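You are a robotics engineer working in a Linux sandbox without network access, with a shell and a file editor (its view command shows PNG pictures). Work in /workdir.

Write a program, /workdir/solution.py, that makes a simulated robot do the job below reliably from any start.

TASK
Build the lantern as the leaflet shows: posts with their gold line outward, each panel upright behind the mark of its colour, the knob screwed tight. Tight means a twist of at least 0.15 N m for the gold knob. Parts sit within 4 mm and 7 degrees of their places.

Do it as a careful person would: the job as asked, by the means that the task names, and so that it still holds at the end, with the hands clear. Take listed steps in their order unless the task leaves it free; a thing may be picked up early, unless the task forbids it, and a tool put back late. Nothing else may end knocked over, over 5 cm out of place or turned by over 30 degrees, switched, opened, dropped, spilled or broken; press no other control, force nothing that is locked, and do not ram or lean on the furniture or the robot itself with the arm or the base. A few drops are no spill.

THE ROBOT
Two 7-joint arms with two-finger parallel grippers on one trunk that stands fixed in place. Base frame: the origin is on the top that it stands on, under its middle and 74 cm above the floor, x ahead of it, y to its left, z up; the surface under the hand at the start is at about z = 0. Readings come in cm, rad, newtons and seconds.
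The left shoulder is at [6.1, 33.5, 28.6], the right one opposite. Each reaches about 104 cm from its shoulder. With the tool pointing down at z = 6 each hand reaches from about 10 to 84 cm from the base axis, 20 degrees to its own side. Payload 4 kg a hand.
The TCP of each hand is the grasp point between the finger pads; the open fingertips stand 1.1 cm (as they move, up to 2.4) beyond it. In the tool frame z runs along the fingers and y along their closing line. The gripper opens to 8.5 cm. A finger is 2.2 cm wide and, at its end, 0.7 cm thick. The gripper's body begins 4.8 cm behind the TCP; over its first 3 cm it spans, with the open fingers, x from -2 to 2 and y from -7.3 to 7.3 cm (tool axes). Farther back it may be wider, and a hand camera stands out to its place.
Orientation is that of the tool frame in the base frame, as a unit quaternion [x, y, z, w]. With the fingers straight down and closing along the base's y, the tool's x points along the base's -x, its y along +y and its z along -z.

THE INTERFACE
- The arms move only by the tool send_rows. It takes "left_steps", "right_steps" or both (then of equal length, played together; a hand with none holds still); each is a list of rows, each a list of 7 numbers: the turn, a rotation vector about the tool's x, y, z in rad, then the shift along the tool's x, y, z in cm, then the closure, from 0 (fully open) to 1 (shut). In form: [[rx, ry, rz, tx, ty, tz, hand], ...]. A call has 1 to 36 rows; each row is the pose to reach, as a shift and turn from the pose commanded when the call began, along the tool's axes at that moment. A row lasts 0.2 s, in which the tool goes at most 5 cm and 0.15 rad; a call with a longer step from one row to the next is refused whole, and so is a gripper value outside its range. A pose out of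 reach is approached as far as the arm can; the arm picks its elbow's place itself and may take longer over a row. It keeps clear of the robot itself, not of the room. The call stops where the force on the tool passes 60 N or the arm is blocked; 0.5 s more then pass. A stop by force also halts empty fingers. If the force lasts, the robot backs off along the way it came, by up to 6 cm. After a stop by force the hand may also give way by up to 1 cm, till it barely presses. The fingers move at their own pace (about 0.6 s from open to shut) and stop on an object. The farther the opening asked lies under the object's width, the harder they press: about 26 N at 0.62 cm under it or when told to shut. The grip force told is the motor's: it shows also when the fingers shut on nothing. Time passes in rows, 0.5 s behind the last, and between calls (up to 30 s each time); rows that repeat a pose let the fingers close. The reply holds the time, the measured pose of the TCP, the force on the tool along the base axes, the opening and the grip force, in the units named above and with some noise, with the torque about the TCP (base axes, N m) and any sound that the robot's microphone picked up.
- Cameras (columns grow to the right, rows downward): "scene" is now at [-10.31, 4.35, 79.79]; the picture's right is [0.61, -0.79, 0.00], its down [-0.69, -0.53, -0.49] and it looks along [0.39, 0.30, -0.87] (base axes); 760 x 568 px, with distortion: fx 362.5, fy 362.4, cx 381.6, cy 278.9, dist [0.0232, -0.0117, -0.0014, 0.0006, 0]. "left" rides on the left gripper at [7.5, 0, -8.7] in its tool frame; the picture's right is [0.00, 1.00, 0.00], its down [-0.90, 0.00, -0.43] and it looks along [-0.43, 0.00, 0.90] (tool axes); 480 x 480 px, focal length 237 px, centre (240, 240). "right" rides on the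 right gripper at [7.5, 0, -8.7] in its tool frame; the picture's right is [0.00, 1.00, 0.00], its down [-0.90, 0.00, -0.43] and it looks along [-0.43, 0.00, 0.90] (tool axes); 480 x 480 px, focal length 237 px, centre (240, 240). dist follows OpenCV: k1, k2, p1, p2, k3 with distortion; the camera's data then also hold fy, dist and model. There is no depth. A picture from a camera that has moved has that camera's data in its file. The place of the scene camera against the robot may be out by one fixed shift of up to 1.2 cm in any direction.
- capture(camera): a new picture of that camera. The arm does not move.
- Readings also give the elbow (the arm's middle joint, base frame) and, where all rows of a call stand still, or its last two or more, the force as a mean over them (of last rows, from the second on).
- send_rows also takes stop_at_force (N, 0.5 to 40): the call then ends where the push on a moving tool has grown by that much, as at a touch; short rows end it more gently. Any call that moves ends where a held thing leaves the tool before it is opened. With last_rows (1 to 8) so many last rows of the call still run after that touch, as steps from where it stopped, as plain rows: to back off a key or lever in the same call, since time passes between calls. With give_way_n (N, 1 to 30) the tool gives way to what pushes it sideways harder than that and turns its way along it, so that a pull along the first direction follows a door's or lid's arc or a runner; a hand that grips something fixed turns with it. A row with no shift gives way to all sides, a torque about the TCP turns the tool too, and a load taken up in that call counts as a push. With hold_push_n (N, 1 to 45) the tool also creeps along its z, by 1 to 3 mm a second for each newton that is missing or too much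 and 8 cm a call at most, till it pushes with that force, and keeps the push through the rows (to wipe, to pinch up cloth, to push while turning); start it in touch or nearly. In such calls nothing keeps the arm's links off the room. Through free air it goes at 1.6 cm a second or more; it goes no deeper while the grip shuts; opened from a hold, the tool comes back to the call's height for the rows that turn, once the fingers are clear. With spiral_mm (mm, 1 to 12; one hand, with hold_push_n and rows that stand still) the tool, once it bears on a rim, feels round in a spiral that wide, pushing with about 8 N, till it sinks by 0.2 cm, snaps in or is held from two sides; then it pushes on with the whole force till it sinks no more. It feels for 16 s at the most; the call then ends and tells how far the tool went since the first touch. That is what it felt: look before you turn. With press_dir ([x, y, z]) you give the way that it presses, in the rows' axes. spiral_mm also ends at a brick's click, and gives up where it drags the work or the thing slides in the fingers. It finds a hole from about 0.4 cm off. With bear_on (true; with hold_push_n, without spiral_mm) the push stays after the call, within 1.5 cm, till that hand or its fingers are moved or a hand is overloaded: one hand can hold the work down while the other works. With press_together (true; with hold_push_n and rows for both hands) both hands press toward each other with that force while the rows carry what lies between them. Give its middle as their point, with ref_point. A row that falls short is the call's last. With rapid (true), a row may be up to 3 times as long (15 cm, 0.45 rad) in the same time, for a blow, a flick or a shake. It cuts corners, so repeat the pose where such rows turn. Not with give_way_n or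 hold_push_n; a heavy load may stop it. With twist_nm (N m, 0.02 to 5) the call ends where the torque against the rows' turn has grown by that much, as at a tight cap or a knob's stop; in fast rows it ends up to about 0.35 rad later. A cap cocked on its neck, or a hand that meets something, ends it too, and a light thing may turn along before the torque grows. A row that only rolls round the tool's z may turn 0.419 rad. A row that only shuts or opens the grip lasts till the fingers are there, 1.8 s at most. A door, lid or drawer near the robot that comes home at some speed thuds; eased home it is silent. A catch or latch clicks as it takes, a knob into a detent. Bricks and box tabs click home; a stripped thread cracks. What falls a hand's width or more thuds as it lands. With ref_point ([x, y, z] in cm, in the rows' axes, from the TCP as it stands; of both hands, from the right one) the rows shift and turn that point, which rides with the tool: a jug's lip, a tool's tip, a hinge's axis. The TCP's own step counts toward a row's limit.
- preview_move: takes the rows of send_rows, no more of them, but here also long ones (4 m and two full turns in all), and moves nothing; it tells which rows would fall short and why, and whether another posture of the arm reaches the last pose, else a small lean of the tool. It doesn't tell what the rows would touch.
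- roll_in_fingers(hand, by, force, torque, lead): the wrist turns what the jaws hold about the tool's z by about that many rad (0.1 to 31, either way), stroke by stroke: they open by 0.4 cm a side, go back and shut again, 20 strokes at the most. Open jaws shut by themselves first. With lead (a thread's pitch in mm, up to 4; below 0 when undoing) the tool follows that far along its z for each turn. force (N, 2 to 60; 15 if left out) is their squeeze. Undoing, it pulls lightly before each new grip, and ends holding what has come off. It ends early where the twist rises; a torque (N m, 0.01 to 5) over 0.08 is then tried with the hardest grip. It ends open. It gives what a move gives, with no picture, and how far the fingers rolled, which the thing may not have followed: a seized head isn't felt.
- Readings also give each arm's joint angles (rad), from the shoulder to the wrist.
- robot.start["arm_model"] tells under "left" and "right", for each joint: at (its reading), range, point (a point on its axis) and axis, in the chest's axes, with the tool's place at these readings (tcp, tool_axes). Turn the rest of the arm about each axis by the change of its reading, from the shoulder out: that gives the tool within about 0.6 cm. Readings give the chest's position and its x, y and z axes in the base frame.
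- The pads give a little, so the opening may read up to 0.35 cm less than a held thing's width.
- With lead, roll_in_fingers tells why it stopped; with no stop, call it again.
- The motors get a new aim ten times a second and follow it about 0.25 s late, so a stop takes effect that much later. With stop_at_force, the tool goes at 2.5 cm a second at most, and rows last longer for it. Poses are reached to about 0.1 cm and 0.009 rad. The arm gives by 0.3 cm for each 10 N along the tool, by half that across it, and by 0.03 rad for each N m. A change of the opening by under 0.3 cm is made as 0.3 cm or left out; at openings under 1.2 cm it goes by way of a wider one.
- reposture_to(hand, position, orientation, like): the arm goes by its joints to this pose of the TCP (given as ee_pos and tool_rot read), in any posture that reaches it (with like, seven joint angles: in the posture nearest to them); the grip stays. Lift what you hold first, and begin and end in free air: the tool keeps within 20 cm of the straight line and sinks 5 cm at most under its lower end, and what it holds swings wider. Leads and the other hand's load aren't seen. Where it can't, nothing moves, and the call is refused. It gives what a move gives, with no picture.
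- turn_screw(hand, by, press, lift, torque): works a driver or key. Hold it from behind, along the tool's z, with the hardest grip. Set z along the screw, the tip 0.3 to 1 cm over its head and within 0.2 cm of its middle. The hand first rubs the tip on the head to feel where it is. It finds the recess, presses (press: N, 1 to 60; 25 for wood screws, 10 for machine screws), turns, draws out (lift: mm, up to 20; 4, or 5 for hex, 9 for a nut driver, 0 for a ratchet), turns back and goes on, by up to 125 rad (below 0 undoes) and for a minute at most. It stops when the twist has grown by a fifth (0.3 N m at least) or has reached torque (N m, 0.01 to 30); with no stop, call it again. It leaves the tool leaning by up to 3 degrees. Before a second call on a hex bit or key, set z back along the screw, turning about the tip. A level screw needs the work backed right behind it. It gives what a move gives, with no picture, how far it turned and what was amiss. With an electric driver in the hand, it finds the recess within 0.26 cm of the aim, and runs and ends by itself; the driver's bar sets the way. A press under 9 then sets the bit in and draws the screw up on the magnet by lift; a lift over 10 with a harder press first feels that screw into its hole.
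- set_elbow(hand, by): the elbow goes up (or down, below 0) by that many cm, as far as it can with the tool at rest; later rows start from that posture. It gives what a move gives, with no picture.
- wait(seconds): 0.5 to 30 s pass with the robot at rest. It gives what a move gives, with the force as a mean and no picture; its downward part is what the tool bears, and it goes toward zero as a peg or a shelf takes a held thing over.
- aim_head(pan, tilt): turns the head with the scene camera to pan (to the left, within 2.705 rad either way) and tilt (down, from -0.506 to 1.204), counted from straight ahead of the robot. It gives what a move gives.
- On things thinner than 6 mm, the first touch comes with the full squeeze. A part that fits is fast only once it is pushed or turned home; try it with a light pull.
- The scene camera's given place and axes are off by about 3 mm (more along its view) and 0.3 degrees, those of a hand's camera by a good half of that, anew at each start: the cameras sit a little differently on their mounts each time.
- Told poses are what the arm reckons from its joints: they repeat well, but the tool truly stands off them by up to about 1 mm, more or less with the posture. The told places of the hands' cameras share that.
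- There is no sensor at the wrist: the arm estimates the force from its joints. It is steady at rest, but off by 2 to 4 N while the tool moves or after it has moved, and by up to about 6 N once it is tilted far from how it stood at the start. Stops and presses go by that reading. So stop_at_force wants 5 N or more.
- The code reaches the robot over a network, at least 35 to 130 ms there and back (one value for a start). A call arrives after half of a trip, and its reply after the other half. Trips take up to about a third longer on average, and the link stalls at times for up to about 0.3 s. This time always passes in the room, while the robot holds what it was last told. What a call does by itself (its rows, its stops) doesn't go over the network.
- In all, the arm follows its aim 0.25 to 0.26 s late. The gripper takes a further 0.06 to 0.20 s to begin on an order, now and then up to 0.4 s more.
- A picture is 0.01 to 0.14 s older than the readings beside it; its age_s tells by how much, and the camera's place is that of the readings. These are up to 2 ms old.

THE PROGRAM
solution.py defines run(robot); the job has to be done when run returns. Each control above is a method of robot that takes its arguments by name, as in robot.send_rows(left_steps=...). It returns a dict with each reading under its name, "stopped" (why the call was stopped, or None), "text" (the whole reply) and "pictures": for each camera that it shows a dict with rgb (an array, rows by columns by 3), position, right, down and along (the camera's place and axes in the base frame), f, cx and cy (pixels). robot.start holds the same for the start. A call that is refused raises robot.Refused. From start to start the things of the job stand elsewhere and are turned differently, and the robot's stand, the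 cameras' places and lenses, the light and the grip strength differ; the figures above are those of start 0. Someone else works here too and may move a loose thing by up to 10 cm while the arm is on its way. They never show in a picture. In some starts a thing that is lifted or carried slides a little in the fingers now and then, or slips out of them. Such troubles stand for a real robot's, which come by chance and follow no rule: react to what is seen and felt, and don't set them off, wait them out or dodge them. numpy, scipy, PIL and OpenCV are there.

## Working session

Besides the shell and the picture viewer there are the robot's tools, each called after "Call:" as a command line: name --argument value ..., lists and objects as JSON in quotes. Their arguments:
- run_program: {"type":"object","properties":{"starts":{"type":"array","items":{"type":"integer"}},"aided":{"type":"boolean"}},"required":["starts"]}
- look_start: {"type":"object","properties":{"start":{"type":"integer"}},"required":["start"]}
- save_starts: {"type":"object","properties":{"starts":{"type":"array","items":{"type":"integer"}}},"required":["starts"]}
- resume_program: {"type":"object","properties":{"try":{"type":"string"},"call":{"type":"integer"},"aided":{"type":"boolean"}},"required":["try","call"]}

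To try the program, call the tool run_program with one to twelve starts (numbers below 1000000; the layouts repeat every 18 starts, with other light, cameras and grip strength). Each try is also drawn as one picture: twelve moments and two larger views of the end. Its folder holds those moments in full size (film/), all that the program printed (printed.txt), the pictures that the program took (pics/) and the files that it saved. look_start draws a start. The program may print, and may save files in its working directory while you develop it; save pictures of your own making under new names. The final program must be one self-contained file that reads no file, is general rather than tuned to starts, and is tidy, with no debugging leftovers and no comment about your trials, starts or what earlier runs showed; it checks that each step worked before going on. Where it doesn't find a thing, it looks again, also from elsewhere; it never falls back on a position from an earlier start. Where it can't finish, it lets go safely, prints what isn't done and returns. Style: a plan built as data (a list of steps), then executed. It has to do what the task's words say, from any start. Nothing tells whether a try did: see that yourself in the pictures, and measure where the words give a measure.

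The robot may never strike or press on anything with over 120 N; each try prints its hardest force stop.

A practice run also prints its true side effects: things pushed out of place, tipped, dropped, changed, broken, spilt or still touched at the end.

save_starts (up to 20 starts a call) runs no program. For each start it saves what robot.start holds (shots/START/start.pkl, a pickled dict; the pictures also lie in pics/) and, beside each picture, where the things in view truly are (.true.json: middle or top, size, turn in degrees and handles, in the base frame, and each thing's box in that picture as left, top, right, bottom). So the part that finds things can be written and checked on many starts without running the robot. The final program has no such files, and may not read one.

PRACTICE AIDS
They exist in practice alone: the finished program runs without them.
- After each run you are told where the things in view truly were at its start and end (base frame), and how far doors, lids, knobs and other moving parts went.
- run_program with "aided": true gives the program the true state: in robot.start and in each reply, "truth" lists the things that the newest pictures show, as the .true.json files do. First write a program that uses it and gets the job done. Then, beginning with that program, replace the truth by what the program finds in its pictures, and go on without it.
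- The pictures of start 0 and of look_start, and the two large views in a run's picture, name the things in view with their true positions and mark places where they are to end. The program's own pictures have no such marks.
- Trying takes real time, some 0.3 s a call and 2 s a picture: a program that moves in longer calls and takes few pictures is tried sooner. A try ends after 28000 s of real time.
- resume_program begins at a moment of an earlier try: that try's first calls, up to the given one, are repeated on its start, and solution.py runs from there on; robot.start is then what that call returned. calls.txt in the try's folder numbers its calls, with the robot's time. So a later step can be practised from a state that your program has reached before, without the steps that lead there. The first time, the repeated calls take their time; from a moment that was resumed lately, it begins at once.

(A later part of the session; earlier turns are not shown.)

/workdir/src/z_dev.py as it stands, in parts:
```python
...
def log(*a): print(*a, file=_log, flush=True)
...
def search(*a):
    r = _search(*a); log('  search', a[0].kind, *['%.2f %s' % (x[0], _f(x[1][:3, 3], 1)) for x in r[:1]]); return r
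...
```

Call:
run_program --starts '[1,2,4,5,6,8,10,11,13,14,15,16]' --aided true

```text
start 1: the program ran to its end; ended at 473 s after 179 calls; force stops 0; side effects: none; picture: runs/021_start1/film.png
truly, at the start (base frame, cm): lantern foot middle [47.2, 51.0, 9.9], turned 131.0 degrees; lantern lamp middle [56.7, 39.3, 2.4], turned 118.0 degrees; lantern post middle [56.0, 83.3, 7.6], turned 126.0 degrees; red lantern panel middle [25.5, 51.9, 6.0], turned -140.0 degrees; lantern post middle [51.6, 80.0, 7.6], turned 126.0 degrees; cream lantern panel middle [19.0, 46.5, 6.0], turned -140.0 degrees; lantern post middle [47.1, 76.8, 7.6], turned 126.0 degrees; red lantern panel middle [28.0, 48.8, 6.0], turned -140.0 degrees; lantern post middle [58.9, 79.2, 7.6], turned 126.0 degrees; cream lantern panel middle [21.6, 43.4, 6.0], turned -140.0 degrees; lantern post middle [54.5, 76.0, 7.6], turned 126.0 degrees; red lantern panel middle [30.6, 45.8, 6.0], turned -140.0 degrees; lantern post middle [50.0, 72.8, 7.6], turned 126.0 degrees; cream lantern panel middle [24.2, 40.4, 6.0], turned -140.0 degrees; lantern crown middle [65.8, 62.8, 1.4], turned -154.0 degrees; lantern roof middle [37.8, 29.0, 2.3], turned -142.0 degrees
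truly, at the end (base frame, cm): lantern foot middle [47.2, 51.0, 9.9], turned 131.0 degrees; lantern lamp middle [47.2, 51.1, 4.4], turned -11.0 degrees; lantern post middle [56.0, 83.3, 7.6], turned 126.0 degrees; red lantern panel middle [25.5, 51.9, 6.0], turned -140.0 degrees; lantern post middle [51.6, 80.0, 7.6], turned 126.0 degrees; cream lantern panel middle [19.0, 46.5, 6.0], turned -140.0 degrees; lantern post middle [47.1, 76.8, 7.6], turned 126.0 degrees; red lantern panel middle [28.0, 48.8, 6.0], turned -140.0 degrees; lantern post middle [58.9, 79.2, 7.6], turned 126.0 degrees; cream lantern panel middle [21.6, 43.4, 6.0], turned -140.0 degrees; lantern post middle [53.4, 75.1, 7.7], turned 126.0 degrees; red lantern panel middle [30.6, 45.8, 6.0], turned -140.0 degrees; lantern post middle [50.0, 72.8, 7.6], turned 126.0 degrees; cream lantern panel middle [24.2, 40.4, 6.0], turned -140.0 degrees; lantern crown middle [65.8, 62.8, 1.4], turned -154.0 degrees; lantern roof middle [37.8, 29.0, 2.3], turned -142.0 degrees
set post 1: the part slipped out of the fingers
set post 1: the post is lost
set post 1: the post is lost
set post 1: the post is lost
set post 1: the post is lost
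Not done: set post 1; set post 2; set post 3; set post 4; set post 5; set post 6; slide in red panel 1; slide in red panel 2; slide in red panel 3; slide in cream panel 1; slide in cream panel 2; slide in cream panel 3; put on the crown; put on the roof; screw the knob tight; take the hand clear

start 2: the program ran to its end; ended at 1601 s after 830 calls; force stops 0; side effects: none; picture: runs/021_start2/film.png
truly, at the start (base frame, cm): lantern foot middle [54.1, 48.0, 9.9], turned 44.0 degrees; lantern lamp middle [40.2, 50.8, 2.4], turned -42.0 degrees; lantern post middle [53.3, 82.7, 7.6], turned 139.0 degrees; red lantern panel middle [23.9, 47.3, 6.0], turned -126.0 degrees; lantern post middle [49.7, 78.5, 7.6], turned 139.0 degrees; cream lantern panel middle [19.0, 40.5, 6.0], turned -126.0 degrees; lantern post middle [46.0, 74.4, 7.6], turned 139.0 degrees; red lantern panel middle [27.2, 44.9, 6.0], turned -126.0 degrees; lantern post middle [57.1, 79.4, 7.6], turned 139.0 degrees; cream lantern panel middle [22.2, 38.1, 6.0], turned -126.0 degrees; lantern post middle [53.4, 75.2, 7.6], turned 139.0 degrees; red lantern panel middle [30.4, 42.6, 6.0], turned -126.0 degrees; lantern post middle [49.8, 71.1, 7.6], turned 139.0 degrees; cream lantern panel middle [25.5, 35.8, 6.0], turned -126.0 degrees; lantern crown middle [65.2, 67.3, 1.4], turned -122.0 degrees; lantern roof middle [41.9, 30.8, 2.3], turned 134.0 degrees
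truly, at the end (base frame, cm): lantern foot middle [54.2, 48.0, 9.9], turned 45.0 degrees; lantern post middle [47.4, 49.9, 7.4], turned 165.0 degrees; cream lantern panel middle [52.5, 42.0, 7.4], turned -16.0 degrees; lantern post middle [56.0, 41.1, 7.4], turned -76.0 degrees; red lantern panel middle [48.2, 46.5, 7.4], turned 103.0 degrees; lantern post middle [49.2, 43.0, 7.4], turned -136.0 degrees; lantern crown middle [54.3, 48.0, 14.4], turned -136.0 degrees; lantern roof middle [54.3, 48.0, 16.8], turned 104.0 degrees; gold knob middle [54.2, 48.0, 20.7], turned -164.0 degrees; lantern leaflet middle [74.3, 31.7, 13.3], turned -136.0 degrees; lantern carton middle [43.7, -4.8, 6.0], turned -132.0 degrees; post holder middle [51.4, 77.0, 1.1], turned -131.0 degrees; panel holder middle [24.9, 41.4, 1.1], turned -126.0 degrees
put on the crown: the foot is not where it was
screw the knob tight: the robot refused a move (it found no way there; nothing moved)
screw the knob tight: the arm fell short of its aim
screw the knob tight: the foot is not where it was
screw the knob tight: the arm fell short of its aim
screw the knob tight: the foot is not where it was
Not done: screw the knob tight; take the hand clear

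start 4: the program ran to its end; ended at 1470 s after 968 calls; force stops 0; side effects: none; picture: runs/021_start4/film.png
truly, at the start (base frame, cm): lantern foot middle [52.7, 44.1, 9.9], turned -147.0 degrees; lantern lamp middle [38.8, 52.9, 2.4], turned -73.0 degrees; lantern post middle [54.7, 78.0, 7.6], turned 126.0 degrees; red lantern panel middle [25.0, 49.6, 6.0], turned -141.0 degrees; lantern post middle [50.2, 74.8, 7.6], turned 126.0 degrees; cream lantern panel middle [18.5, 44.3, 6.0], turned -141.0 degrees; lantern post middle [45.8, 71.5, 7.6], turned 126.0 degrees; red lantern panel middle [27.5, 46.5, 6.0], turned -141.0 degrees; lantern post middle [57.6, 74.0, 7.6], turned 126.0 degrees; cream lantern panel middle [21.0, 41.2, 6.0], turned -141.0 degrees; lantern post middle [53.2, 70.7, 7.6], turned 126.0 degrees; red lantern panel middle [30.0, 43.4, 6.0], turned -141.0 degrees; lantern post middle [48.8, 67.5, 7.6], turned 126.0 degrees; cream lantern panel middle [23.5, 38.1, 6.0], turned -141.0 degrees; lantern crown middle [67.5, 64.7, 1.4], turned -142.0 degrees; lantern roof middle [35.9, 27.8, 2.3], turned -141.0 degrees
truly, at the end (base frame, cm): lantern foot middle [52.2, 44.4, 9.9], turned -149.0 degrees; lantern post middle [52.3, 37.3, 7.4], turned -88.0 degrees; lantern post middle [46.0, 47.8, 7.4], turned 151.0 degrees; cream lantern panel middle [46.0, 44.2, 7.4], turned -89.0 degrees; red lantern panel middle [49.2, 38.9, 7.4], turned -28.0 degrees; lantern post middle [46.1, 40.7, 7.4], turned -149.0 degrees; cream lantern panel middle [55.4, 39.1, 7.4], turned 31.0 degrees; lantern crown middle [52.3, 44.4, 14.4], turned -149.0 degrees; lantern roof middle [52.2, 44.3, 16.8], turned -149.0 degrees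; gold knob middle [39.6, 62.8, 1.3], turned 136.0 degrees; lantern carton middle [43.7, -4.8, 6.0], turned -132.0 degrees
slide in red panel 2: the panel does not go into its place
put on the crown: the foot is not where it was
screw the knob tight: no grip takes the knob off its place
screw the knob tight: no grip takes the knob off its place
screw the knob tight: no grip takes the knob off its place
screw the knob tight: no grip takes the knob off its place
screw the knob tight: no grip takes the knob off its place
Not done: screw the knob tight; take the hand clear

start 5: the program ran to its end; ended at 1182 s after 714 calls; force stops 0; side effects: none; picture: runs/021_start5/film.png
truly, at the start (base frame, cm): lantern foot middle [62.1, 51.7, 9.9], turned -39.0 degrees; lantern lamp middle [49.8, 62.7, 2.4], turned -144.0 degrees; lantern post middle [61.0, 84.0, 7.6], turned 134.0 degrees; red lantern panel middle [30.9, 53.4, 6.0], turned -158.0 degrees; lantern post middle [57.1, 80.2, 7.6], turned 134.0 degrees; cream lantern panel middle [23.1, 50.3, 6.0], turned -158.0 degrees; lantern post middle [53.1, 76.4, 7.6], turned 134.0 degrees; red lantern panel middle [32.4, 49.6, 6.0], turned -158.0 degrees; lantern post middle [64.5, 80.4, 7.6], turned 134.0 degrees; cream lantern panel middle [24.5, 46.5, 6.0], turned -158.0 degrees; lantern post middle [60.5, 76.6, 7.6], turned 134.0 degrees; red lantern panel middle [33.8, 45.9, 6.0], turned -158.0 degrees; lantern post middle [56.6, 72.8, 7.6], turned 134.0 degrees; cream lantern panel middle [26.0, 42.8, 6.0], turned -158.0 degrees; lantern crown middle [73.6, 71.4, 1.4], turned -127.0 degrees; lantern roof middle [40.9, 31.2, 2.3], turned 47.0 degrees
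truly, at the end (base frame, cm): lantern foot middle [62.3, 51.7, 9.9], turned -39.0 degrees; lantern post middle [56.8, 56.1, 7.4], turned 141.0 degrees; cream lantern panel middle [56.2, 52.6, 7.4], turned 81.0 degrees; red lantern panel middle [58.4, 46.8, 7.4], turned -40.0 degrees; lantern post middle [55.7, 49.1, 7.4], turned -159.0 degrees; lantern crown middle [62.3, 51.7, 14.4], turned 81.0 degrees; lantern roof middle [62.3, 51.7, 16.8], turned 21.0 degrees; gold knob middle [45.0, 56.7, 1.3], turned 6.0 degrees
put on the crown: the foot is not where it was
screw the knob tight: no grip takes the knob off its place
screw the knob tight: no grip takes the knob off its place
screw the knob tight: no grip takes the knob off its place
screw the knob tight: no grip takes the knob off its place
screw the knob tight: no grip takes the knob off its place
Not done: screw the knob tight; take the hand clear

start 6: the program ran to its end; ended at 1813 s after 940 calls; force stops 0; side effects: none; picture: runs/021_start6/film.png
truly, at the start (base frame, cm): lantern foot middle [53.4, 48.0, 9.9], turned 1.0 degrees; lantern lamp middle [37.7, 60.4, 2.4], turned -148.0 degrees; lantern post middle [58.9, 84.7, 7.6], turned 122.0 degrees; red lantern panel middle [24.7, 48.7, 6.0], turned -142.0 degrees; lantern post middle [54.2, 81.8, 7.6], turned 122.0 degrees; cream lantern panel middle [18.0, 43.5, 6.0], turned -142.0 degrees; lantern post middle [49.6, 78.8, 7.6], turned 122.0 degrees; red lantern panel middle [27.1, 45.5, 6.0], turned -142.0 degrees; lantern post middle [61.6, 80.5, 7.6], turned 122.0 degrees; cream lantern panel middle [20.5, 40.4, 6.0], turned -142.0 degrees; lantern post middle [56.9, 77.5, 7.6], turned 122.0 degrees;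 red lantern panel middle [29.6, 42.3, 6.0], turned -142.0 degrees; lantern post middle [52.2, 74.6, 7.6], turned 122.0 degrees; cream lantern panel middle [22.9, 37.2, 6.0], turned -142.0 degrees; lantern crown middle [76.4, 64.5, 1.4], turned -131.0 degrees; lantern roof middle [37.7, 22.1, 2.3], turned 43.0 degrees
truly, at the end (base frame, cm): lantern foot middle [53.6, 48.2, 9.9], turned 1.0 degrees; lantern post middle [50.0, 54.2, 7.4], turned 121.0 degrees; lantern post middle [46.5, 48.1, 7.4], turned -179.0 degrees; red lantern panel middle [48.2, 51.2, 7.4], turned 61.0 degrees; cream lantern panel middle [48.2, 45.0, 7.4], turned 121.0 degrees; lantern post middle [57.2, 42.1, 7.4], turned -58.0 degrees; red lantern panel middle [53.7, 41.9, 7.4], turned 1.0 degrees; lantern post middle [50.2, 42.0, 7.4], turned -119.0 degrees; lantern crown middle [53.7, 48.2, 14.4], turned -60.0 degrees; lantern roof middle [53.6, 48.2, 16.8], turned 60.0 degrees; gold knob middle [53.6, 48.2, 20.7], turned -155.0 degrees; lantern leaflet middle [75.6, 32.8, 13.3], turned -141.0 degrees; lantern carton middle [43.7, -4.8, 6.0], turned -132.0 degrees; panel holder middle [24.0, 42.7, 1.1], turned -142.0 degrees
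read the foot's marks: the foot is not where it was
put on the crown: the crown is not where it was
put on the crown: the foot is not where it was
put on the roof: the foot is not where it was
put on the roof: the foot is not where it was
screw the knob tight: the arm fell short of its aim
screw the knob tight: the foot is not where it was
screw the knob tight: the foot is not where it was
screw the knob tight: the foot is not where it was
screw the knob tight: the foot is not where it was
Not done: screw the knob tight; take the hand clear

start 8: the program ran to its end; ended at 1098 s after 685 calls; force stops 0; side effects: lantern post on the floor; picture: runs/021_start8/film.png
truly, at the start (base frame, cm): lantern foot middle [53.3, 53.6, 9.9], turned -46.0 degrees; lantern lamp middle [40.7, 66.3, 2.4], turned 84.0 degrees; lantern post middle [53.2, 82.3, 7.6], turned 143.0 degrees; red lantern panel middle [27.6, 53.9, 6.0], turned -145.0 degrees; lantern post middle [49.9, 77.9, 7.6], turned 143.0 degrees; cream lantern panel middle [20.7, 49.2, 6.0], turned -145.0 degrees; lantern post middle [46.6, 73.5, 7.6], turned 143.0 degrees; red lantern panel middle [29.9, 50.7, 6.0], turned -145.0 degrees; lantern post middle [57.2, 79.3, 7.6], turned 143.0 degrees; cream lantern panel middle [23.0, 45.9, 6.0], turned -145.0 degrees; lantern post middle [53.9, 74.9, 7.6], turned 143.0 degrees; red lantern panel middle [32.2, 47.4, 6.0], turned -145.0 degrees; lantern post middle [50.6, 70.5, 7.6], turned 143.0 degrees; cream lantern panel middle [25.2, 42.6, 6.0], turned -145.0 degrees; lantern crown middle [80.5, 62.6, 1.4], turned -44.0 degrees; lantern roof middle [36.3, 27.0, 2.3], turned -46.0 degrees
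truly, at the end (base frame, cm): lantern foot middle [53.6, 53.1, 9.9], turned -43.0 degrees; lantern lamp middle [53.6, 53.1, 4.4], turned -138.0 degrees; lantern post middle [55.3, 60.0, 7.4], turned 76.0 degrees; red lantern panel middle [66.6, 70.4, 3.1], turned 33.0 degrees; lantern post middle [11.6, 40.8, 0.8], turned 108.0 degrees; cream lantern panel middle [20.6, 49.1, 6.0], turned -146.0 degrees; lantern post middle [-30.3, 83.2, -73.3], turned -75.0 degrees; red lantern panel middle [59.7, 51.7, 7.4], turned 77.0 degrees; lantern post middle [60.4, 55.2, 7.4], turned 17.0 degrees; cream lantern panel middle [22.8, 46.1, 6.0], turned -146.0 degrees; lantern post middle [52.0, 46.3, 7.4], turned -103.0 degrees; red lantern panel middle [45.1, 35.2, 0.7], turned -33.0 degrees; lantern post middle [58.8, 48.3, 7.4], turned -43.0 degrees; cream lantern panel middle [25.0, 42.8, 6.0], turned -146.0 degrees; lantern crown middle [80.5, 62.6, 1.4], turned -44.0 degrees; lantern roof middle [36.3, 27.0, 2.3], turned -46.0 degrees
read the foot's marks: the foot is not where it was
read the foot's marks: the foot is not where it was
read the foot's marks: the foot is not where it was
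slide in cream panel 1: the panel does not go into its place
slide in cream panel 1: the arm fell short of its aim
slide in cream panel 1: the arm fell short of its aim
slide in cream panel 1: the arm fell short of its aim
slide in cream panel 1: the arm fell short of its aim
Not done: slide in cream panel 1; slide in cream panel 2; slide in cream panel 3; put on the crown; put on the roof; screw the knob tight; take the hand clear

start 10: the program ran to its end; ended at 1228 s after 787 calls; force stops 0; side effects: none; picture: runs/021_start10/film.png
truly, at the start (base frame, cm): lantern foot middle [52.1, 47.8, 9.9], turned 65.0 degrees; lantern lamp middle [40.5, 63.9, 2.4], turned -148.0 degrees; lantern post middle [57.2, 80.8, 7.6], turned 134.0 degrees; red lantern panel middle [20.1, 47.7, 6.0], turned -125.0 degrees; lantern post middle [53.3, 77.0, 7.6], turned 134.0 degrees; lantern post middle [49.3, 73.2, 7.6], turned 134.0 degrees; red lantern panel middle [23.4, 45.4, 6.0], turned -125.0 degrees; lantern post middle [60.7, 77.1, 7.6], turned 134.0 degrees; cream lantern panel middle [18.6, 38.5, 6.0], turned -125.0 degrees; lantern post middle [56.7, 73.3, 7.6], turned 134.0 degrees; red lantern panel middle [26.7, 43.1, 6.0], turned -125.0 degrees; lantern post middle [52.7, 69.6, 7.6], turned 134.0 degrees; cream lantern panel middle [21.9, 36.2, 6.0], turned -125.0 degrees; lantern crown middle [71.7, 63.4, 1.4], turned -168.0 degrees; lantern roof middle [36.9, 28.0, 2.3], turned 145.0 degrees; gold knob middle [34.4, 53.4, 1.3], turned 112.0 degrees
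truly, at the end (base frame, cm): lantern foot middle [52.1, 47.7, 9.9], turned 65.0 degrees; lantern post middle [56.2, 41.8, 7.4], turned -55.0 degrees; red lantern panel middle [57.8, 45.1, 7.4], turned 66.0 degrees; lantern post middle [48.0, 53.5, 7.4], turned 126.0 degrees; cream lantern panel middle [46.4, 50.2, 7.4], turned 65.0 degrees; lantern post middle [45.0, 47.0, 7.4], turned -175.0 degrees; red lantern panel middle [47.0, 44.1, 7.4], turned -53.0 degrees; lantern post middle [59.2, 48.3, 7.4], turned 5.0 degrees; cream lantern panel middle [57.2, 51.4, 7.4], turned -54.0 degrees; lantern post middle [55.0, 54.2, 7.4], turned 65.0 degrees; red lantern panel middle [51.4, 53.9, 7.4], turned 6.0 degrees; lantern post middle [49.2, 41.3, 7.4], turned -114.0 degrees; cream lantern panel middle [21.6, 35.4, 4.9], turned -127.0 degrees; lantern crown middle [71.7, 63.4, 1.4], turned -168.0 degrees; lantern roof middle [36.9, 28.0, 2.3], turned 145.0 degrees; gold knob middle [34.4, 53.4, 1.3], turned 112.0 degrees
set post 5: the part slipped out of the fingers
slide in cream panel 3: the panel does not go into its place
slide in cream panel 3: the arm fell short of its aim
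slide in cream panel 3: the arm fell short of its aim
slide in cream panel 3: the arm fell short of its aim
slide in cream panel 3: the arm fell short of its aim
Not done: slide in cream panel 3; put on the crown; put on the roof; screw the knob tight; take the hand clear

start 11: the program ran to its end; ended at 1336 s after 763 calls; force stops 0; side effects: none; picture: runs/021_start11/film.png
truly, at the start (base frame, cm): lantern foot middle [57.6, 51.2, 9.9], turned 34.0 degrees; lantern lamp middle [30.0, 65.9, 2.4], turned -173.0 degrees; lantern post middle [50.6, 78.7, 7.6], turned 133.0 degrees; red lantern panel middle [24.2, 49.6, 6.0], turned -133.0 degrees; lantern post middle [46.6, 74.9, 7.6], turned 133.0 degrees; cream lantern panel middle [18.4, 43.5, 6.0], turned -133.0 degrees; lantern post middle [42.6, 71.1, 7.6], turned 133.0 degrees; red lantern panel middle [27.1, 46.9, 6.0], turned -133.0 degrees; lantern post middle [54.0, 75.1, 7.6], turned 133.0 degrees; cream lantern panel middle [21.3, 40.8, 6.0], turned -133.0 degrees; lantern post middle [50.0, 71.3, 7.6], turned 133.0 degrees; red lantern panel middle [30.0, 44.2, 6.0], turned -133.0 degrees; lantern post middle [46.0, 67.5, 7.6], turned 133.0 degrees; cream lantern panel middle [24.2, 38.0, 6.0], turned -133.0 degrees; lantern crown middle [74.8, 73.5, 1.4], turned 99.0 degrees; lantern roof middle [38.6, 33.2, 2.3], turned -141.0 degrees
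truly, at the end (base frame, cm): lantern foot middle [57.7, 51.3, 9.9], turned 34.0 degrees; lantern post middle [51.4, 54.4, 7.4], turned 153.0 degrees; lantern post middle [51.8, 47.4, 7.4], turned -146.0 degrees; red lantern panel middle [51.5, 50.9, 7.4], turned 93.0 degrees; lantern post middle [58.2, 44.3, 7.4], turned -86.0 degrees; cream lantern panel middle [54.9, 45.8, 7.4], turned -26.0 degrees; lantern crown middle [57.8, 51.3, 14.4], turned 94.0 degrees; lantern roof middle [57.8, 51.3, 16.8], turned -88.0 degrees; gold knob middle [39.5, 56.1, 1.3], turned 62.0 degrees; lantern carton middle [43.7, -4.8, 6.0], turned -132.0 degrees
put on the crown: the foot is not where it was
put on the roof: the foot is not where it was
put on the roof: the foot is not where it was
put on the roof: the foot is not where it was
screw the knob tight: no grip takes the knob off its place
screw the knob tight: no grip takes the knob off its place
screw the knob tight: no grip takes the knob off its place
screw the knob tight: no grip takes the knob off its place
screw the knob tight: no grip takes the knob off its place
Not done: screw the knob tight; take the hand clear

start 13: the program ran to its end; ended at 1678 s after 870 calls; force stops 0; side effects: none; picture: runs/021_start13/film.png
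truly, at the start (base frame, cm): lantern foot middle [50.1, 48.5, 9.9], turned -61.0 degrees; lantern lamp middle [41.4, 65.9, 2.4], turned -166.0 degrees; lantern post middle [51.1, 81.5, 7.6], turned 134.0 degrees; red lantern panel middle [22.8, 50.8, 6.0], turned -145.0 degrees; lantern post middle [47.1, 77.7, 7.6], turned 134.0 degrees; lantern post middle [43.2, 73.9, 7.6], turned 134.0 degrees; red lantern panel middle [25.1, 47.5, 6.0], turned -145.0 degrees; lantern post middle [54.6, 78.0, 7.6], turned 134.0 degrees; lantern post middle [50.6, 74.1, 7.6], turned 134.0 degrees; red lantern panel middle [27.4, 44.2, 6.0], turned -145.0 degrees; lantern post middle [46.7, 70.3, 7.6], turned 134.0 degrees; cream lantern panel middle [20.5, 39.4, 6.0], turned -145.0 degrees; lantern crown middle [80.9, 60.8, 1.4], turned 170.0 degrees; lantern roof middle [35.2, 27.0, 2.3], turned -110.0 degrees; gold knob middle [33.6, 58.2, 1.7], turned -160.0 degrees; lantern carton middle [43.7, -4.8, 6.0], turned -132.0 degrees
truly, at the end (base frame, cm): lantern foot middle [50.4, 48.5, 9.9], turned -62.0 degrees; lantern post middle [46.6, 42.5, 7.4], turned -122.0 degrees; cream lantern panel middle [45.1, 51.7, 7.4], turned -123.0 degrees; lantern post middle [43.3, 48.8, 7.4], turned 178.0 degrees; red lantern panel middle [44.9, 45.6, 7.4], turned 118.0 degrees; lantern post middle [53.7, 42.2, 7.4], turned -62.0 degrees; lantern post middle [47.1, 54.7, 7.4], turned 118.0 degrees; cream lantern panel middle [50.2, 42.3, 7.4], turned 178.0 degrees; lantern crown middle [50.4, 48.5, 14.4], turned 178.0 degrees; lantern roof middle [50.4, 48.5, 16.8], turned -62.0 degrees; gold knob middle [50.4, 48.5, 20.7], turned -28.0 degrees; lantern leaflet middle [66.8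, 25.4, 13.3], turned -135.0 degrees; lantern carton middle [43.7, -4.8, 6.0], turned -132.0 degrees; post holder middle [48.8, 76.0, 1.1], turned -136.0 degrees; panel holder middle [21.8, 44.9, 1.1], turned -145.0 degrees
put on the roof: the foot is not where it was
put on the roof: the part slipped out of the fingers
screw the knob tight: the arm fell short of its aim
screw the knob tight: the foot is not where it was
screw the knob tight: the foot is not where it was
screw the knob tight: the arm fell short of its aim
screw the knob tight: the arm fell short of its aim
Not done: screw the knob tight; take the hand clear

start 14: the program ran to its end; ended at 1403 s after 704 calls; force stops 0; side effects: none; picture: runs/021_start14/film.png
truly, at the start (base frame, cm): lantern foot middle [50.4, 49.4, 9.9], turned 35.0 degrees; lantern lamp middle [42.5, 64.9, 2.4], turned 107.0 degrees; lantern post middle [58.0, 85.2, 7.6], turned 136.0 degrees; red lantern panel middle [21.8, 47.9, 6.0], turned -113.0 degrees; lantern post middle [54.2, 81.2, 7.6], turned 136.0 degrees; cream lantern panel middle [18.5, 40.1, 6.0], turned -113.0 degrees; lantern post middle [50.4, 77.2, 7.6], turned 136.0 degrees; red lantern panel middle [25.5, 46.4, 6.0], turned -113.0 degrees; lantern post middle [61.6, 81.7, 7.6], turned 136.0 degrees; cream lantern panel middle [22.2, 38.6, 6.0], turned -113.0 degrees; lantern post middle [57.8, 77.7, 7.6], turned 136.0 degrees; red lantern panel middle [29.2, 44.8, 6.0], turned -113.0 degrees; lantern post middle [54.0, 73.8, 7.6], turned 136.0 degrees; cream lantern panel middle [25.9, 37.1, 6.0], turned -113.0 degrees; lantern crown middle [75.8, 71.4, 1.4], turned -93.0 degrees; lantern roof middle [36.5, 25.1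, 2.3], turned 55.0 degrees
truly, at the end (base frame, cm): lantern foot middle [50.2, 49.6, 9.9], turned 35.0 degrees; lantern post middle [43.8, 52.6, 7.4], turned 155.0 degrees; lantern post middle [44.4, 45.5, 7.4], turned -145.0 degrees; red lantern panel middle [44.0, 49.0, 7.4], turned -85.0 degrees; cream lantern panel middle [47.7, 44.0, 7.4], turned -25.0 degrees; lantern post middle [50.9, 42.6, 7.4], turned -85.0 degrees; lantern crown middle [50.2, 49.7, 14.4], turned -25.0 degrees; lantern roof middle [50.2, 49.7, 16.8], turned 93.0 degrees; gold knob middle [50.2, 49.6, 20.7], turned -24.0 degrees; lantern leaflet middle [70.2, 26.7, 13.3], turned -137.0 degrees; lantern carton middle [43.7, -4.8, 6.0], turned -132.0 degrees; panel holder middle [24.1, 42.4, 1.1], turned -113.0 degrees; post holder middle [55.9, 79.6, 1.1], turned -134.0 degrees
put on the crown: the foot is not where it was
screw the knob tight: the arm fell short of its aim
screw the knob tight: the foot is not where it was
screw the knob tight: the foot is not where it was
screw the knob tight: the foot is not where it was
screw the knob tight: the foot is not where it was
Not done: screw the knob tight; take the hand clear

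start 15: the program ran to its end; ended at 1161 s after 719 calls; force stops 0; side effects: none; picture: runs/021_start15/film.png
truly, at the start (base frame, cm): lantern foot middle [56.8, 49.8, 9.9], turned -148.0 degrees; lantern lamp middle [39.5, 71.9, 2.4], turned 1.0 degrees; lantern post middle [56.9, 85.0, 7.6], turned 151.0 degrees; red lantern panel middle [35.5, 63.0, 6.0], turned -135.0 degrees; lantern post middle [54.2, 80.2, 7.6], turned 151.0 degrees; cream lantern panel middle [29.6, 57.1, 6.0], turned -135.0 degrees; lantern post middle [51.6, 75.4, 7.6], turned 151.0 degrees; red lantern panel middle [38.3, 60.2, 6.0], turned -135.0 degrees; lantern post middle [61.3, 82.5, 7.6], turned 151.0 degrees; cream lantern panel middle [32.4, 54.2, 6.0], turned -135.0 degrees; lantern post middle [58.6, 77.7, 7.6], turned 151.0 degrees; red lantern panel middle [41.2, 57.4, 6.0], turned -135.0 degrees; lantern post middle [55.9, 72.9, 7.6], turned 151.0 degrees; cream lantern panel middle [35.3, 51.4, 6.0], turned -135.0 degrees; lantern crown middle [80.7, 71.9, 1.4], turned -162.0 degrees; lantern roof middle [37.5, 30.3, 2.3], turned -150.0 degrees
truly, at the end (base frame, cm): lantern foot middle [56.8, 50.1, 9.9], turned -150.0 degrees; lantern lamp middle [56.8, 50.2, 4.4], turned 130.0 degrees; lantern post middle [56.8, 57.2, 7.4], turned 90.0 degrees; red lantern panel middle [63.0, 50.2, 7.4], turned 90.0 degrees; lantern post middle [50.7, 53.7, 7.4], turned 150.0 degrees; cream lantern panel middle [59.9, 55.6, 7.4], turned -30.0 degrees; lantern post middle [50.7, 46.6, 7.4], turned -151.0 degrees; red lantern panel middle [53.7, 55.5, 7.4], turned -150.0 degrees; lantern post middle [62.9, 53.7, 7.4], turned 30.0 degrees; cream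 lantern panel middle [50.6, 50.2, 7.4], turned 90.0 degrees; lantern post middle [62.9, 46.6, 7.4], turned -30.0 degrees; red lantern panel middle [53.6, 44.7, 7.4], turned -31.0 degrees; lantern post middle [56.8, 43.1, 7.4], turned -88.0 degrees; cream lantern panel middle [35.3, 51.5, 6.0], turned -135.0 degrees; lantern crown middle [80.7, 71.9, 1.4], turned -162.0 degrees; lantern roof middle [37.5, 30.3, 2.3], turned -150.0 degrees
slide in red panel 2: the panel does not go into its place
slide in cream panel 3: the part slipped out of the fingers
arts[0])
    ~~~~~~~~~~~~~~^^^^^^^^^^
  File "solution.py", line 1573, in g
    try: return f(self, *a, **kw)
                ~^^^^^^^^^^^^^^^^
  File "solution.py", line 1291, in set_aside
    options = (self.moves([part], [goals], handling, 3) for handling in REGRIPS[part.kind] if goals)
                                                                        ~~~~~~~^^^^^^^^^^^
KeyError: 'panel'

start 16: the program ran to its end; ended at 659 s after 284 calls; force stops 0; side effects: none; picture: runs/021_start16/film.png
truly, at the start (base frame, cm): lantern foot middle [47.1, 42.0, 9.9], turned 123.0 degrees; lantern lamp middle [43.4, 67.5, 2.4], turned -136.0 degrees; lantern post middle [58.5, 86.8, 7.6], turned 129.0 degrees; red lantern panel middle [21.7, 51.4, 6.0], turned -125.0 degrees; lantern post middle [54.2, 83.4, 7.6], turned 129.0 degrees; lantern post middle [49.9, 79.9, 7.6], turned 129.0 degrees; red lantern panel middle [25.0, 49.2, 6.0], turned -125.0 degrees; lantern post middle [61.6, 82.9, 7.6], turned 129.0 degrees; cream lantern panel middle [20.2, 42.3, 6.0], turned -125.0 degrees; lantern post middle [57.3, 79.5, 7.6], turned 129.0 degrees; red lantern panel middle [28.3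, 46.9, 6.0], turned -125.0 degrees; lantern post middle [53.0, 76.0, 7.6], turned 129.0 degrees; cream lantern panel middle [23.5, 40.0, 6.0], turned -125.0 degrees; lantern crown middle [70.8, 63.5, 1.4], turned 173.0 degrees; lantern roof middle [37.7, 17.0, 2.3], turned 42.0 degrees; gold knob middle [38.1, 59.8, 1.7], turned -138.0 degrees
truly, at the end (base frame, cm): lantern foot middle [47.1, 42.0, 9.9], turned 123.0 degrees; lantern lamp middle [47.0, 42.1, 4.4], turned -150.0 degrees; lantern post middle [50.2, 48.3, 7.4], turned 62.0 degrees; red lantern panel middle [21.7, 51.4, 6.0], turned -125.0 degrees; lantern post middle [54.2, 83.4, 7.6], turned 129.0 degrees; lantern post middle [49.9, 79.9, 7.6], turned 132.0 degrees; red lantern panel middle [25.0, 49.2, 6.0], turned -125.0 degrees; lantern post middle [54.7, 55.1, 0.7], turned -47.0 degrees; cream lantern panel middle [20.2, 42.3, 6.0], turned -125.0 degrees; lantern post middle [57.3, 79.5, 7.6], turned 129.0 degrees; red lantern panel middle [28.3, 46.9, 6.0], turned -125.0 degrees; lantern post middle [43.2, 47.9, 7.4], turned 124.0 degrees; cream lantern panel middle [23.5, 40.0, 6.0], turned -125.0 degrees; lantern crown middle [70.8, 63.5, 1.4], turned 173.0 degrees; lantern roof middle [37.7, 17.0, 2.3], turned 42.0 degrees; gold knob middle [38.1, 59.8, 1.7], turned -138.0 degrees
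set post 2: the part slipped out of the fingers
set post 3: the part slipped out of the fingers
set post 3: the post is lost
set post 3: the post is lost
set post 3: the post is lost
set post 3: the post is lost
Not done: set post 3; set post 4; set post 5; set post 6; slide in red panel 1; slide in red panel 2; slide in red panel 3; slide in cream panel 1; slide in cream panel 2; slide in cream panel 3; put on the crown; put on the roof; screw the knob tight; take the hand clear
```

```bash
cd /workdir && for s in 1 10 13 15 16; do echo "== $s"; grep -n -B4 -A1 "left the tool" runs/021_start$s/log.txt | cut -c1-170 | grep -v "TROUBLE\|agree\|rack"; done; for s in 1 2 4 5 6 8 10 11 13 14 15 16; do echo -n "$s: "; grep "fit" runs/021_start$s/log.txt | grep -B0 "z [0-9.]* " | awk '{for(i=1;i<=NF;i++) if($i=="d"){z=$(i+3); gsub("]","",z); if (z+0>0.25 || z+0<-0.25) printf "%s %s, ", $2, z}}'; echo; done
```

```text
== 1
61-ASSEMBLE #72 post
62- moves post ['2.4@-18', '2.7@-10', '2.9@-18', '3.2@-10', '3.3@0', '4.3@-18'] q [-0.74 0.74 0.00 1.40 -0.06 0.69 0.16] [-0.69 0.54 0.00 1.81 -0.44 0.66 1.34] 2.1s
64-  fit post [24, 25, 26] share 0.69 d [0.08 0.02 0.00] [0 0 -4] z 0.90 TRUE-est [0.04 0.03 -0.10] yaw 0.3 tilt 0
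65:   #86 send t199 [54.06 75.70 28.78] e [-0.04 -0.01 0.01] F [-2 1 -2] w 0.0 stopped in row 8 (left hand): the held thing left the tool; the commanded pose is now the m
== 10
120-ASSEMBLE #233 post
121- moves post ['3.2@0', '4.4@-18'] q [-0.66 0.81 0.00 1.17 -0.00 1.15 -0.10] [-0.19 0.51 0.00 1.79 -0.00 0.84 -2.52] 0.9s
123-  fit post [65, 66] share 0.71 d [0.06 0.02 0.00] [0 0 -11] z 0.90 TRUE-est [-0.00 -0.06 -0.10] yaw 0.9 tilt 0
124:   #243 send t427 [52.71 69.54 29.22] e [0.01 -0.03 -0.03] F [0 -0 -1] w 0.0 stopped in row 8 (left hand): the held thing left the tool; the commanded pose is now the
== 13
245-  fit knob [141, 142, 143] share 0.84 d [-0.11 -0.17 0.00] [-0 -0 3] z 0.00 TRUE-est [-0.07 -0.08 0.05] yaw -0.0 tilt 0
246-ASSEMBLE #559 roof
247- moves roof ['2.9@12'] q [0.13 0.56 0.00 2.12 -0.10 0.67 -0.23] [-0.29 0.62 0.00 1.35 0.06 1.38 0.28] 0.8s
248-  fit roof [144, 145] share 0.84 d [-0.03 -0.02 0.00] [-0 -0 -0] z 0.00 TRUE-est [-0.09 -0.01 0.00] yaw -0.5 tilt 0
249:   #570 send t974 [35.65 27.07 8.03] e [-0.09 -0.01 -1.95] F [0 2 -1] w 0.0 stopped in row 1 (left hand): the held thing left the tool; the commanded pose is now the 
== 15
285-ASSEMBLE #685 panel
286- moves panel ['4.7@25'] q [-0.62 0.64 0.00 1.71 -0.07 1.22 -0.12] [-0.40 0.57 -0.40 1.86 0.90 0.50 1.97] 1.1s
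288-  fit panel [167, 168] share 0.35 d [0.23 0.02 -0.00] [-7 -0 1] z 0.60 TRUE-est [-0.30 -0.01 0.00] yaw 0.5 tilt 4
289:   #695 send t1101 [35.46 51.59 14.57] e [0.02 0.02 -0.00] F [-1 1 -4] w 0.0 stopped in row 5 (left hand): the held thing left the tool; the commanded pose is now the
== 16
71-ASSEMBLE #106 post
72- moves post ['4.1@-10', '4.1@-18', '4.1@-18', '4.2@-10', '4.7@-10'] q [-0.83 0.80 0.00 1.21 -0.03 0.96 0.18] [-0.35 0.35 0.00 2.10 0.08 0.53 -0.30] 2.0s
74-  fit post [33, 34, 35] share 0.67 d [0.03 -0.03 0.00] [0 0 -3] z 0.90 TRUE-est [-0.02 -0.02 -0.10] yaw 0.7 tilt 0
75:   #119 send t239 [49.68 79.70 23.93] e [-0.04 -0.07 -5.47] F [-1 0 0] w 0.0 stopped in row 5 (left hand): the held thing left the tool; the commanded pose is now the 
--
100-ASSEMBLE #176 post
101- moves post ['4.1@-18', '4.1@-18', '4.4@-10', '4.7@-10'] q [-0.74 0.97 0.00 0.91 -0.02 0.95 0.08] [-0.39 0.67 0.00 1.55 -0.34 1.05 2.09] 1.4s
103-  fit post [55, 56, 57] share 0.74 d [0.06 -0.06 0.00] [0 0 -5] z 0.90 TRUE-est [-0.06 0.01 -0.10] yaw 0.7 tilt 0
104:   #191 repo t384 [61.23 62.53 32.09] e [7.15 19.77 -3.88] F [0 -1 -0] w 0.0 heard: thud stopped (left hand): the held thing left the tool; the commanded pose is now 
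1: knob 0.28, 
2: panel -0.31, knob -0.33, knob 0.34, 
4: panel 0.43, panel 0.27, panel -0.36, panel -0.41, panel -0.34, 
5: knob 0.58, post 0.44, 
6: panel 0.32, knob 0.38, 
8: knob 0.34, knob -0.31, post 0.33, 
10: knob 0.28, post 0.47, panel -0.26, 
11: knob -0.27, panel -0.29, roof 0.31, 
13: knob 0.34, lamp -0.29, post 0.43, crown -0.52, 
14: knob 0.26, post 0.42, 
15: knob 0.36, knob -0.45, post 0.29, post 0.33, 
16: knob 0.36, 
```

```bash
cd /workdir && grep -n -B32 -A12 "TROUBLE lower" runs/021_start15/log.txt | cut -c1-150 | sed 's/send t[0-9]* //; s/\[0 0 0\]//' | head -60; grep -A14 "TROUBLE lower" runs/021_start8/log.txt | cut -c1-260 | head -24
```

```text
161-   #376 [53.15 45.39 13.92] e [0.00 -0.00 0.76] F [-1 -2 0] w 0.44 TOUCH
162-  fit panel [97] share 0.21 d [0.00 0.01 0.00] [-0 0 -0] z 2.99 TRUE-est [0.17 0.03 -0.49] yaw -2.2 tilt 2
163-   #381 [53.10 45.32 13.93] e [0.09 -0.02 0.77] F [-1 -1 1] w 0.4 TOUCH
164-  fit panel [98] share 0.25 d [0.00 0.02 0.00] [-0 0 3] z 2.94 TRUE-est [0.28 0.12 -0.44] yaw -2.4 tilt 1
165-   #386 [53.02 45.24 13.89] e [0.06 0.03 0.74] F [-0 -1 1] w 0.4 TOUCH
166-  fit panel [99] share 0.46 d [0.01 0.09 0.00] [-1 0 11] z 2.99 TRUE-est [0.32 0.29 -0.49] yaw -3.0 tilt 1
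167-   #391 [53.05 45.17 13.90] e [-0.04 0.02 0.75] F [-1 -0 2] w 0.4 TOUCH
168-  fit panel [100] share 0.54 d [0.00 0.03 0.01] [-0 0 2] z 2.91 TRUE-est [0.36 0.27 -0.41] yaw -2.7 tilt 0
169-   #396 [53.22 45.04 13.95] e [-0.03 -0.08 0.81] F [-2 1 1] w 0.4 TOUCH
170-  fit panel [101] share 0.33 d [-0.00 -0.00 0.04] [-0 -0 1] z 2.90 TRUE-est [0.32 0.23 -0.50] yaw -2.5 tilt 1
171-   #401 [53.47 45.18 14.02] e [0.08 -0.00 0.92] F [-2 -0 -0] w 0.4 TOUCH
172-  fit panel [102] share 0.35 d [0.00 0.01 0.01] [-0 0 0] z 3.02 TRUE-est [0.28 0.31 -0.52] yaw -3.4 tilt 2
173-   #405 [53.57 45.29 14.26] e [-0.00 -0.04 0.37] F [-1 -2 -2] w 0.44 TOUCH
174-  fit panel [103] share 0.29 d [-0.00 -0.00 -0.00] [0 -0 -0] z 3.39 TRUE-est [0.16 0.22 -0.49] yaw -3.5 tilt 3
175-   #409 [53.53 45.52 14.40] e [0.02 0.01 0.51] F [-1 -2 -1] w 0.44 TOUCH
176-  fit panel [104] share 0.35 d [-0.00 -0.01 -0.01] [0 -0 0] z 3.51 TRUE-est [0.15 0.20 -0.51] yaw -3.8 tilt 3
177-   #414 [53.35 45.63 13.93] e [0.00 0.01 0.83] F [-0 -1 1] w 0.44 TOUCH
178-  fit panel [105] share 0.27 d [0.00 -0.00 -0.00] [-0 0 0] z 3.01 TRUE-est [0.17 0.19 -0.51] yaw -3.6 tilt 3
179-   #419 [53.19 45.59 13.90] e [0.04 -0.03 0.80] F [0 -1 1] w 0.44 TOUCH
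180-  fit panel [106] share 0.23 d [0.00 0.02 0.01] [-0 0 1] z 2.98 TRUE-est [0.21 0.26 -0.48] yaw -3.4 tilt 2
181-   #424 [53.04 45.53 13.92] e [0.04 0.01 0.83] F [0 -2 0] w 0.4 TOUCH
182-  fit panel [107] share 0.29 d [0.00 0.01 -0.00] [-0 0 2] z 2.99 TRUE-est [0.31 0.26 -0.49] yaw -3.5 tilt 1
183-   #429 [52.97 45.31 13.92] e [0.02 -0.03 0.82] F [1 -0 2] w 0.4 TOUCH
184-  fit panel [108] share 0.46 d [-0.00 -0.01 0.00] [0 -0 -1] z 2.98 TRUE-est [0.35 0.31 -0.48] yaw -3.4 tilt 0
185-   #434 [53.01 45.20 13.90] e [0.01 0.06 0.80] F [1 1 1] w 0.4 TOUCH
186-  fit panel [109] share 0.50 d [-0.02 -0.09 0.06] [1 -0 -11] z 3.05 TRUE-est [0.32 0.34 -0.55] yaw -3.0 tilt 1
187-   #439 [53.06 44.93 13.97] e [-0.03 -0.02 0.93] F [-1 3 0] w 0.4 TOUCH
188-  fit panel [110] share 0.35 d [-0.00 -0.03 -0.00] [0 -0 -5] z 3.06 TRUE-est [0.28 0.41 -0.56] yaw -2.6 tilt 2
189-   #444 [53.28 44.89 14.04] e [0.01 -0.03 1.00] F [-1 2 0] w 0.4 TOUCH
190-  fit panel [111] share 0.50 d [0.00 0.01 0.01] [-0 0 2] z 3.23 TRUE-est [0.15 0.42 -0.53] yaw -2.7 tilt 2
191-   #448 [53.45 45.10 14.06] e [0.01 0.05 0.23] F [-0 1 1] w 0.4 TOUCH
192-  fit panel [112] share 0.42 d [0.03 0.11 -0.08] [-1 0 13] z 3.14 TRUE-est [0.24 0.44 -0.44] yaw -3.5 tilt 2
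193:  TROUBLE lower the panel does not go into its place
194-  TROUBLE assemble the panel does not go into its place
195-RECOVER #450
196-PUT_BACK #451
197-LOWER #453
198-  fit panel [113] share 0.27 d [0.01 0.02 -0.06] [-0 0 1] z 13.04 TRUE-est [0.49 -0.37 -0.44] yaw -2.9 tilt 3
199-   #457 [42.32 57.50 14.11] e [0.08 0.06 0.99] F [0 -0 1] w 0.4 TOUCH
200-  fit panel [114] share 0.41 d [-0.00 -0.01 0.02] [0 -0 -1] z 3.15 TRUE-est [0.36 -0.42 -0.45] yaw -3.3 tilt 2
201-   #462 [42.27 57.45 14.08] e [-0.07 -0.00 0.99] F [-0 -1 1] w 0.4 TOUCH
202-  fit panel [115] share 0.39 d [0.00 -0.02 -0.04] [0 -0 -2] z 3.12 TRUE-est [0.33 -0.47 -0.32] yaw -3.2 tilt 1
203-   #467 [42.27 57.49 14.07] e [0.04 -0.08 0.94] F [0 -2 0] w 0.4 TOUCH
204-  fit panel [116] share 0.14 d [0.00 -0.02 -0.05] [0 0 -1] z 3.02 TRUE-est [0.29 -0.50 -0.32] yaw -2.6 tilt 0
205-   #472 [42.02 57.52 14.04] e [-0.09 0.04 0.85] F [-1 -0 1] w 0.4 TOUCH
  TROUBLE lower the panel does not go into its place
  TROUBLE assemble the panel does not go into its place
RECOVER #641
PUT_BACK #642
   #643 repo t1051 [21.00 49.14 24.57] e [-0.05 -0.00 -0.00] F [0 -0 -1] w 0.4 heard: thud, thud
LOWER #643
  fit panel [168] share 0.41 d [-0.01 0.07 -0.00] [-1 -0 8] z 13.72 TRUE-est [-0.35 0.31 -1.21] yaw 1.8 tilt 0
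  TROUBLE lower the arm fell short of its aim
  TROUBLE put_back the arm fell short of its aim
  TROUBLE recover the arm fell short of its aim
RECOVER #645
  TROUBLE recover the arm fell short of its aim
RECOVER #646
PUT_BACK #646
LOWER #647
  fit panel [169] share 0.40 d [0.01 -0.06 -0.07] [0 0 5] z 13.66 TRUE-est [-0.41 0.30 -0.06] yaw 1.2 tilt 0
  TROUBLE lower the arm fell short of its aim
  TROUBLE put_back the arm fell short of its aim
  TROUBLE recover the arm fell short of its aim
RECOVER #649
  TROUBLE recover the arm fell short of its aim
GIVE_UP #650
PUT_BACK #650
LOWER #651
```

```bash
cd /workdir && cat > dev/lows.py <<'EOF'
import sys,re,glob
# first in-hand measurement error of each LOWER, and number of touches
for f in sys.argv[1:]:
    L=open(f+'/log.txt').read().split('\n'); out=[]
    for i,l in enumerate(L):
        if l.startswith('LOWER') and L[i+1].startswith('  fit'):
            j=i+1; n=0
            while j<len(L) and L[j].startswith(' '): n+='TOUCH' in L[j]; j+=1
            m=re.search(r'fit (\w+).*share (\S+) d (\[.*?\]).*TRUE-est \[(.*?)\] yaw (\S+) tilt (\S+)',L[i+1])
            if m:
                e=[float(x) for x in m[4].split()]; dz=float(m[3][1:-1].split()[2])
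                if n>1 or max(map(abs,e))>0.27 or abs(dz)>.25: out.append('%s%s s%s dz%.2f e%s y%s t%s n%d'%(m[1][:3],l[5:],m[2],dz,e,m[5],m[6],n))
    print(f.split('/')[-1],' | '.join(out))
EOF
python dev/lows.py runs/021_start*
```

```text
021_start1 
021_start10 pos #90 s0.70 dz0.47 e[0.01, 0.02, -0.34] y-0.3 t1 n6 | pan #523 s0.93 dz-0.10 e[0.36, 0.04, -0.39] y0.3 t4 n46 | pan #773 s0.46 dz0.13 e[-1.01, -1.56, -1.87] y0.1 t24 n0 | pan #777 s0.42 dz0.07 e[-1.19, -1.7, -1.64] y-0.4 t27 n0 | pan #781 s0.42 dz0.23 e[-1.3, -1.89, -1.62] y-0.4 t31 n1
021_start11 pan #392 s0.97 dz-0.29 e[-0.36, 0.1, 0.25] y-0.0 t0 n0 | roo #628 s0.89 dz-0.05 e[0.02, -0.08, -0.01] y0.2 t0 n10
021_start13 lam #59 s0.43 dz-0.29 e[0.05, -0.31, 0.04] y-0.0 t1 n3 | pos #168 s0.51 dz0.43 e[-0.14, 0.11, -0.13] y0.7 t1 n1 | cro #498 s0.34 dz-0.08 e[-0.06, -0.08, -0.56] y-0.7 t1 n2
021_start14 pos #228 s0.78 dz0.42 e[0.12, 0.08, -0.3] y-0.3 t1 n4 | pan #403 s0.73 dz-0.14 e[0.29, -0.15, 0.14] y0.1 t0 n1
021_start15 pos #129 s0.75 dz0.29 e[0.09, -0.07, -0.2] y0.3 t1 n1 | pos #265 s0.74 dz0.33 e[0.09, 0.02, -0.14] y0.4 t1 n0 | pan #333 s0.88 dz-0.11 e[0.03, -0.04, 0.09] y-0.7 t0 n23 | pan #453 s0.27 dz-0.06 e[0.49, -0.37, -0.44] y-2.9 t3 n17
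021_start16 
021_start2 pan #392 s0.83 dz-0.13 e[-0.08, -0.02, -0.39] y0.1 t3 n7 | pan #489 s0.94 dz-0.31 e[0.07, -0.11, 0.05] y-0.1 t2 n0 | kno #605 s0.61 dz0.00 e[-0.29, 0.15, 0.02] y-0.0 t90 n1
021_start4 pan #325 s0.77 dz0.43 e[0.24, 0.15, -0.36] y0.2 t0 n23 | pan #445 s0.18 dz0.27 e[0.43, -0.55, -0.69] y-4.4 t3 n37
021_start5 pos #196 s0.81 dz0.21 e[0.02, 0.01, -0.29] y0.0 t0 n1 | pos #266 s0.86 dz0.44 e[-0.03, 0.02, -0.19] y-0.2 t0 n1 | pan #332 s0.60 dz0.08 e[0.02, -0.0, -0.04] y-0.4 t0 n7 | cro #529 s0.97 dz0.10 e[0.02, -0.01, -0.08] y-0.1 t0 n9 | roo #617 s0.89 dz-0.03 e[0.01, -0.01, 0.05] y-0.5 t0 n3
021_start6 pan #311 s0.73 dz0.32 e[0.09, 0.18, -0.34] y0.1 t0 n1 | roo #668 s0.90 dz-0.00 e[-0.03, 0.06, -0.03] y0.2 t0 n7
021_start8 lam #96 s0.32 dz-0.21 e[0.04, -0.21, -0.49] y0.0 t1 n2 | pos #169 s0.62 dz0.33 e[0.05, -0.06, -0.2] y0.5 t1 n1 | pan #368 s0.72 dz0.00 e[0.24, 0.08, -0.0] y0.1 t0 n3 | pan #449 s0.87 dz-0.08 e[0.08, 0.29, -0.53] y0.2 t2 n42 | pan #643 s0.41 dz-0.00 e[-0.35, 0.31, -1.21] y1.8 t0 n0 | pan #647 s0.40 dz-0.07 e[-0.41, 0.3, -0.06] y1.2 t0 n0 | pan #651 s0.42 dz0.17 e[-0.53, 0.29, -0.21] y1.3 t2 n6
```

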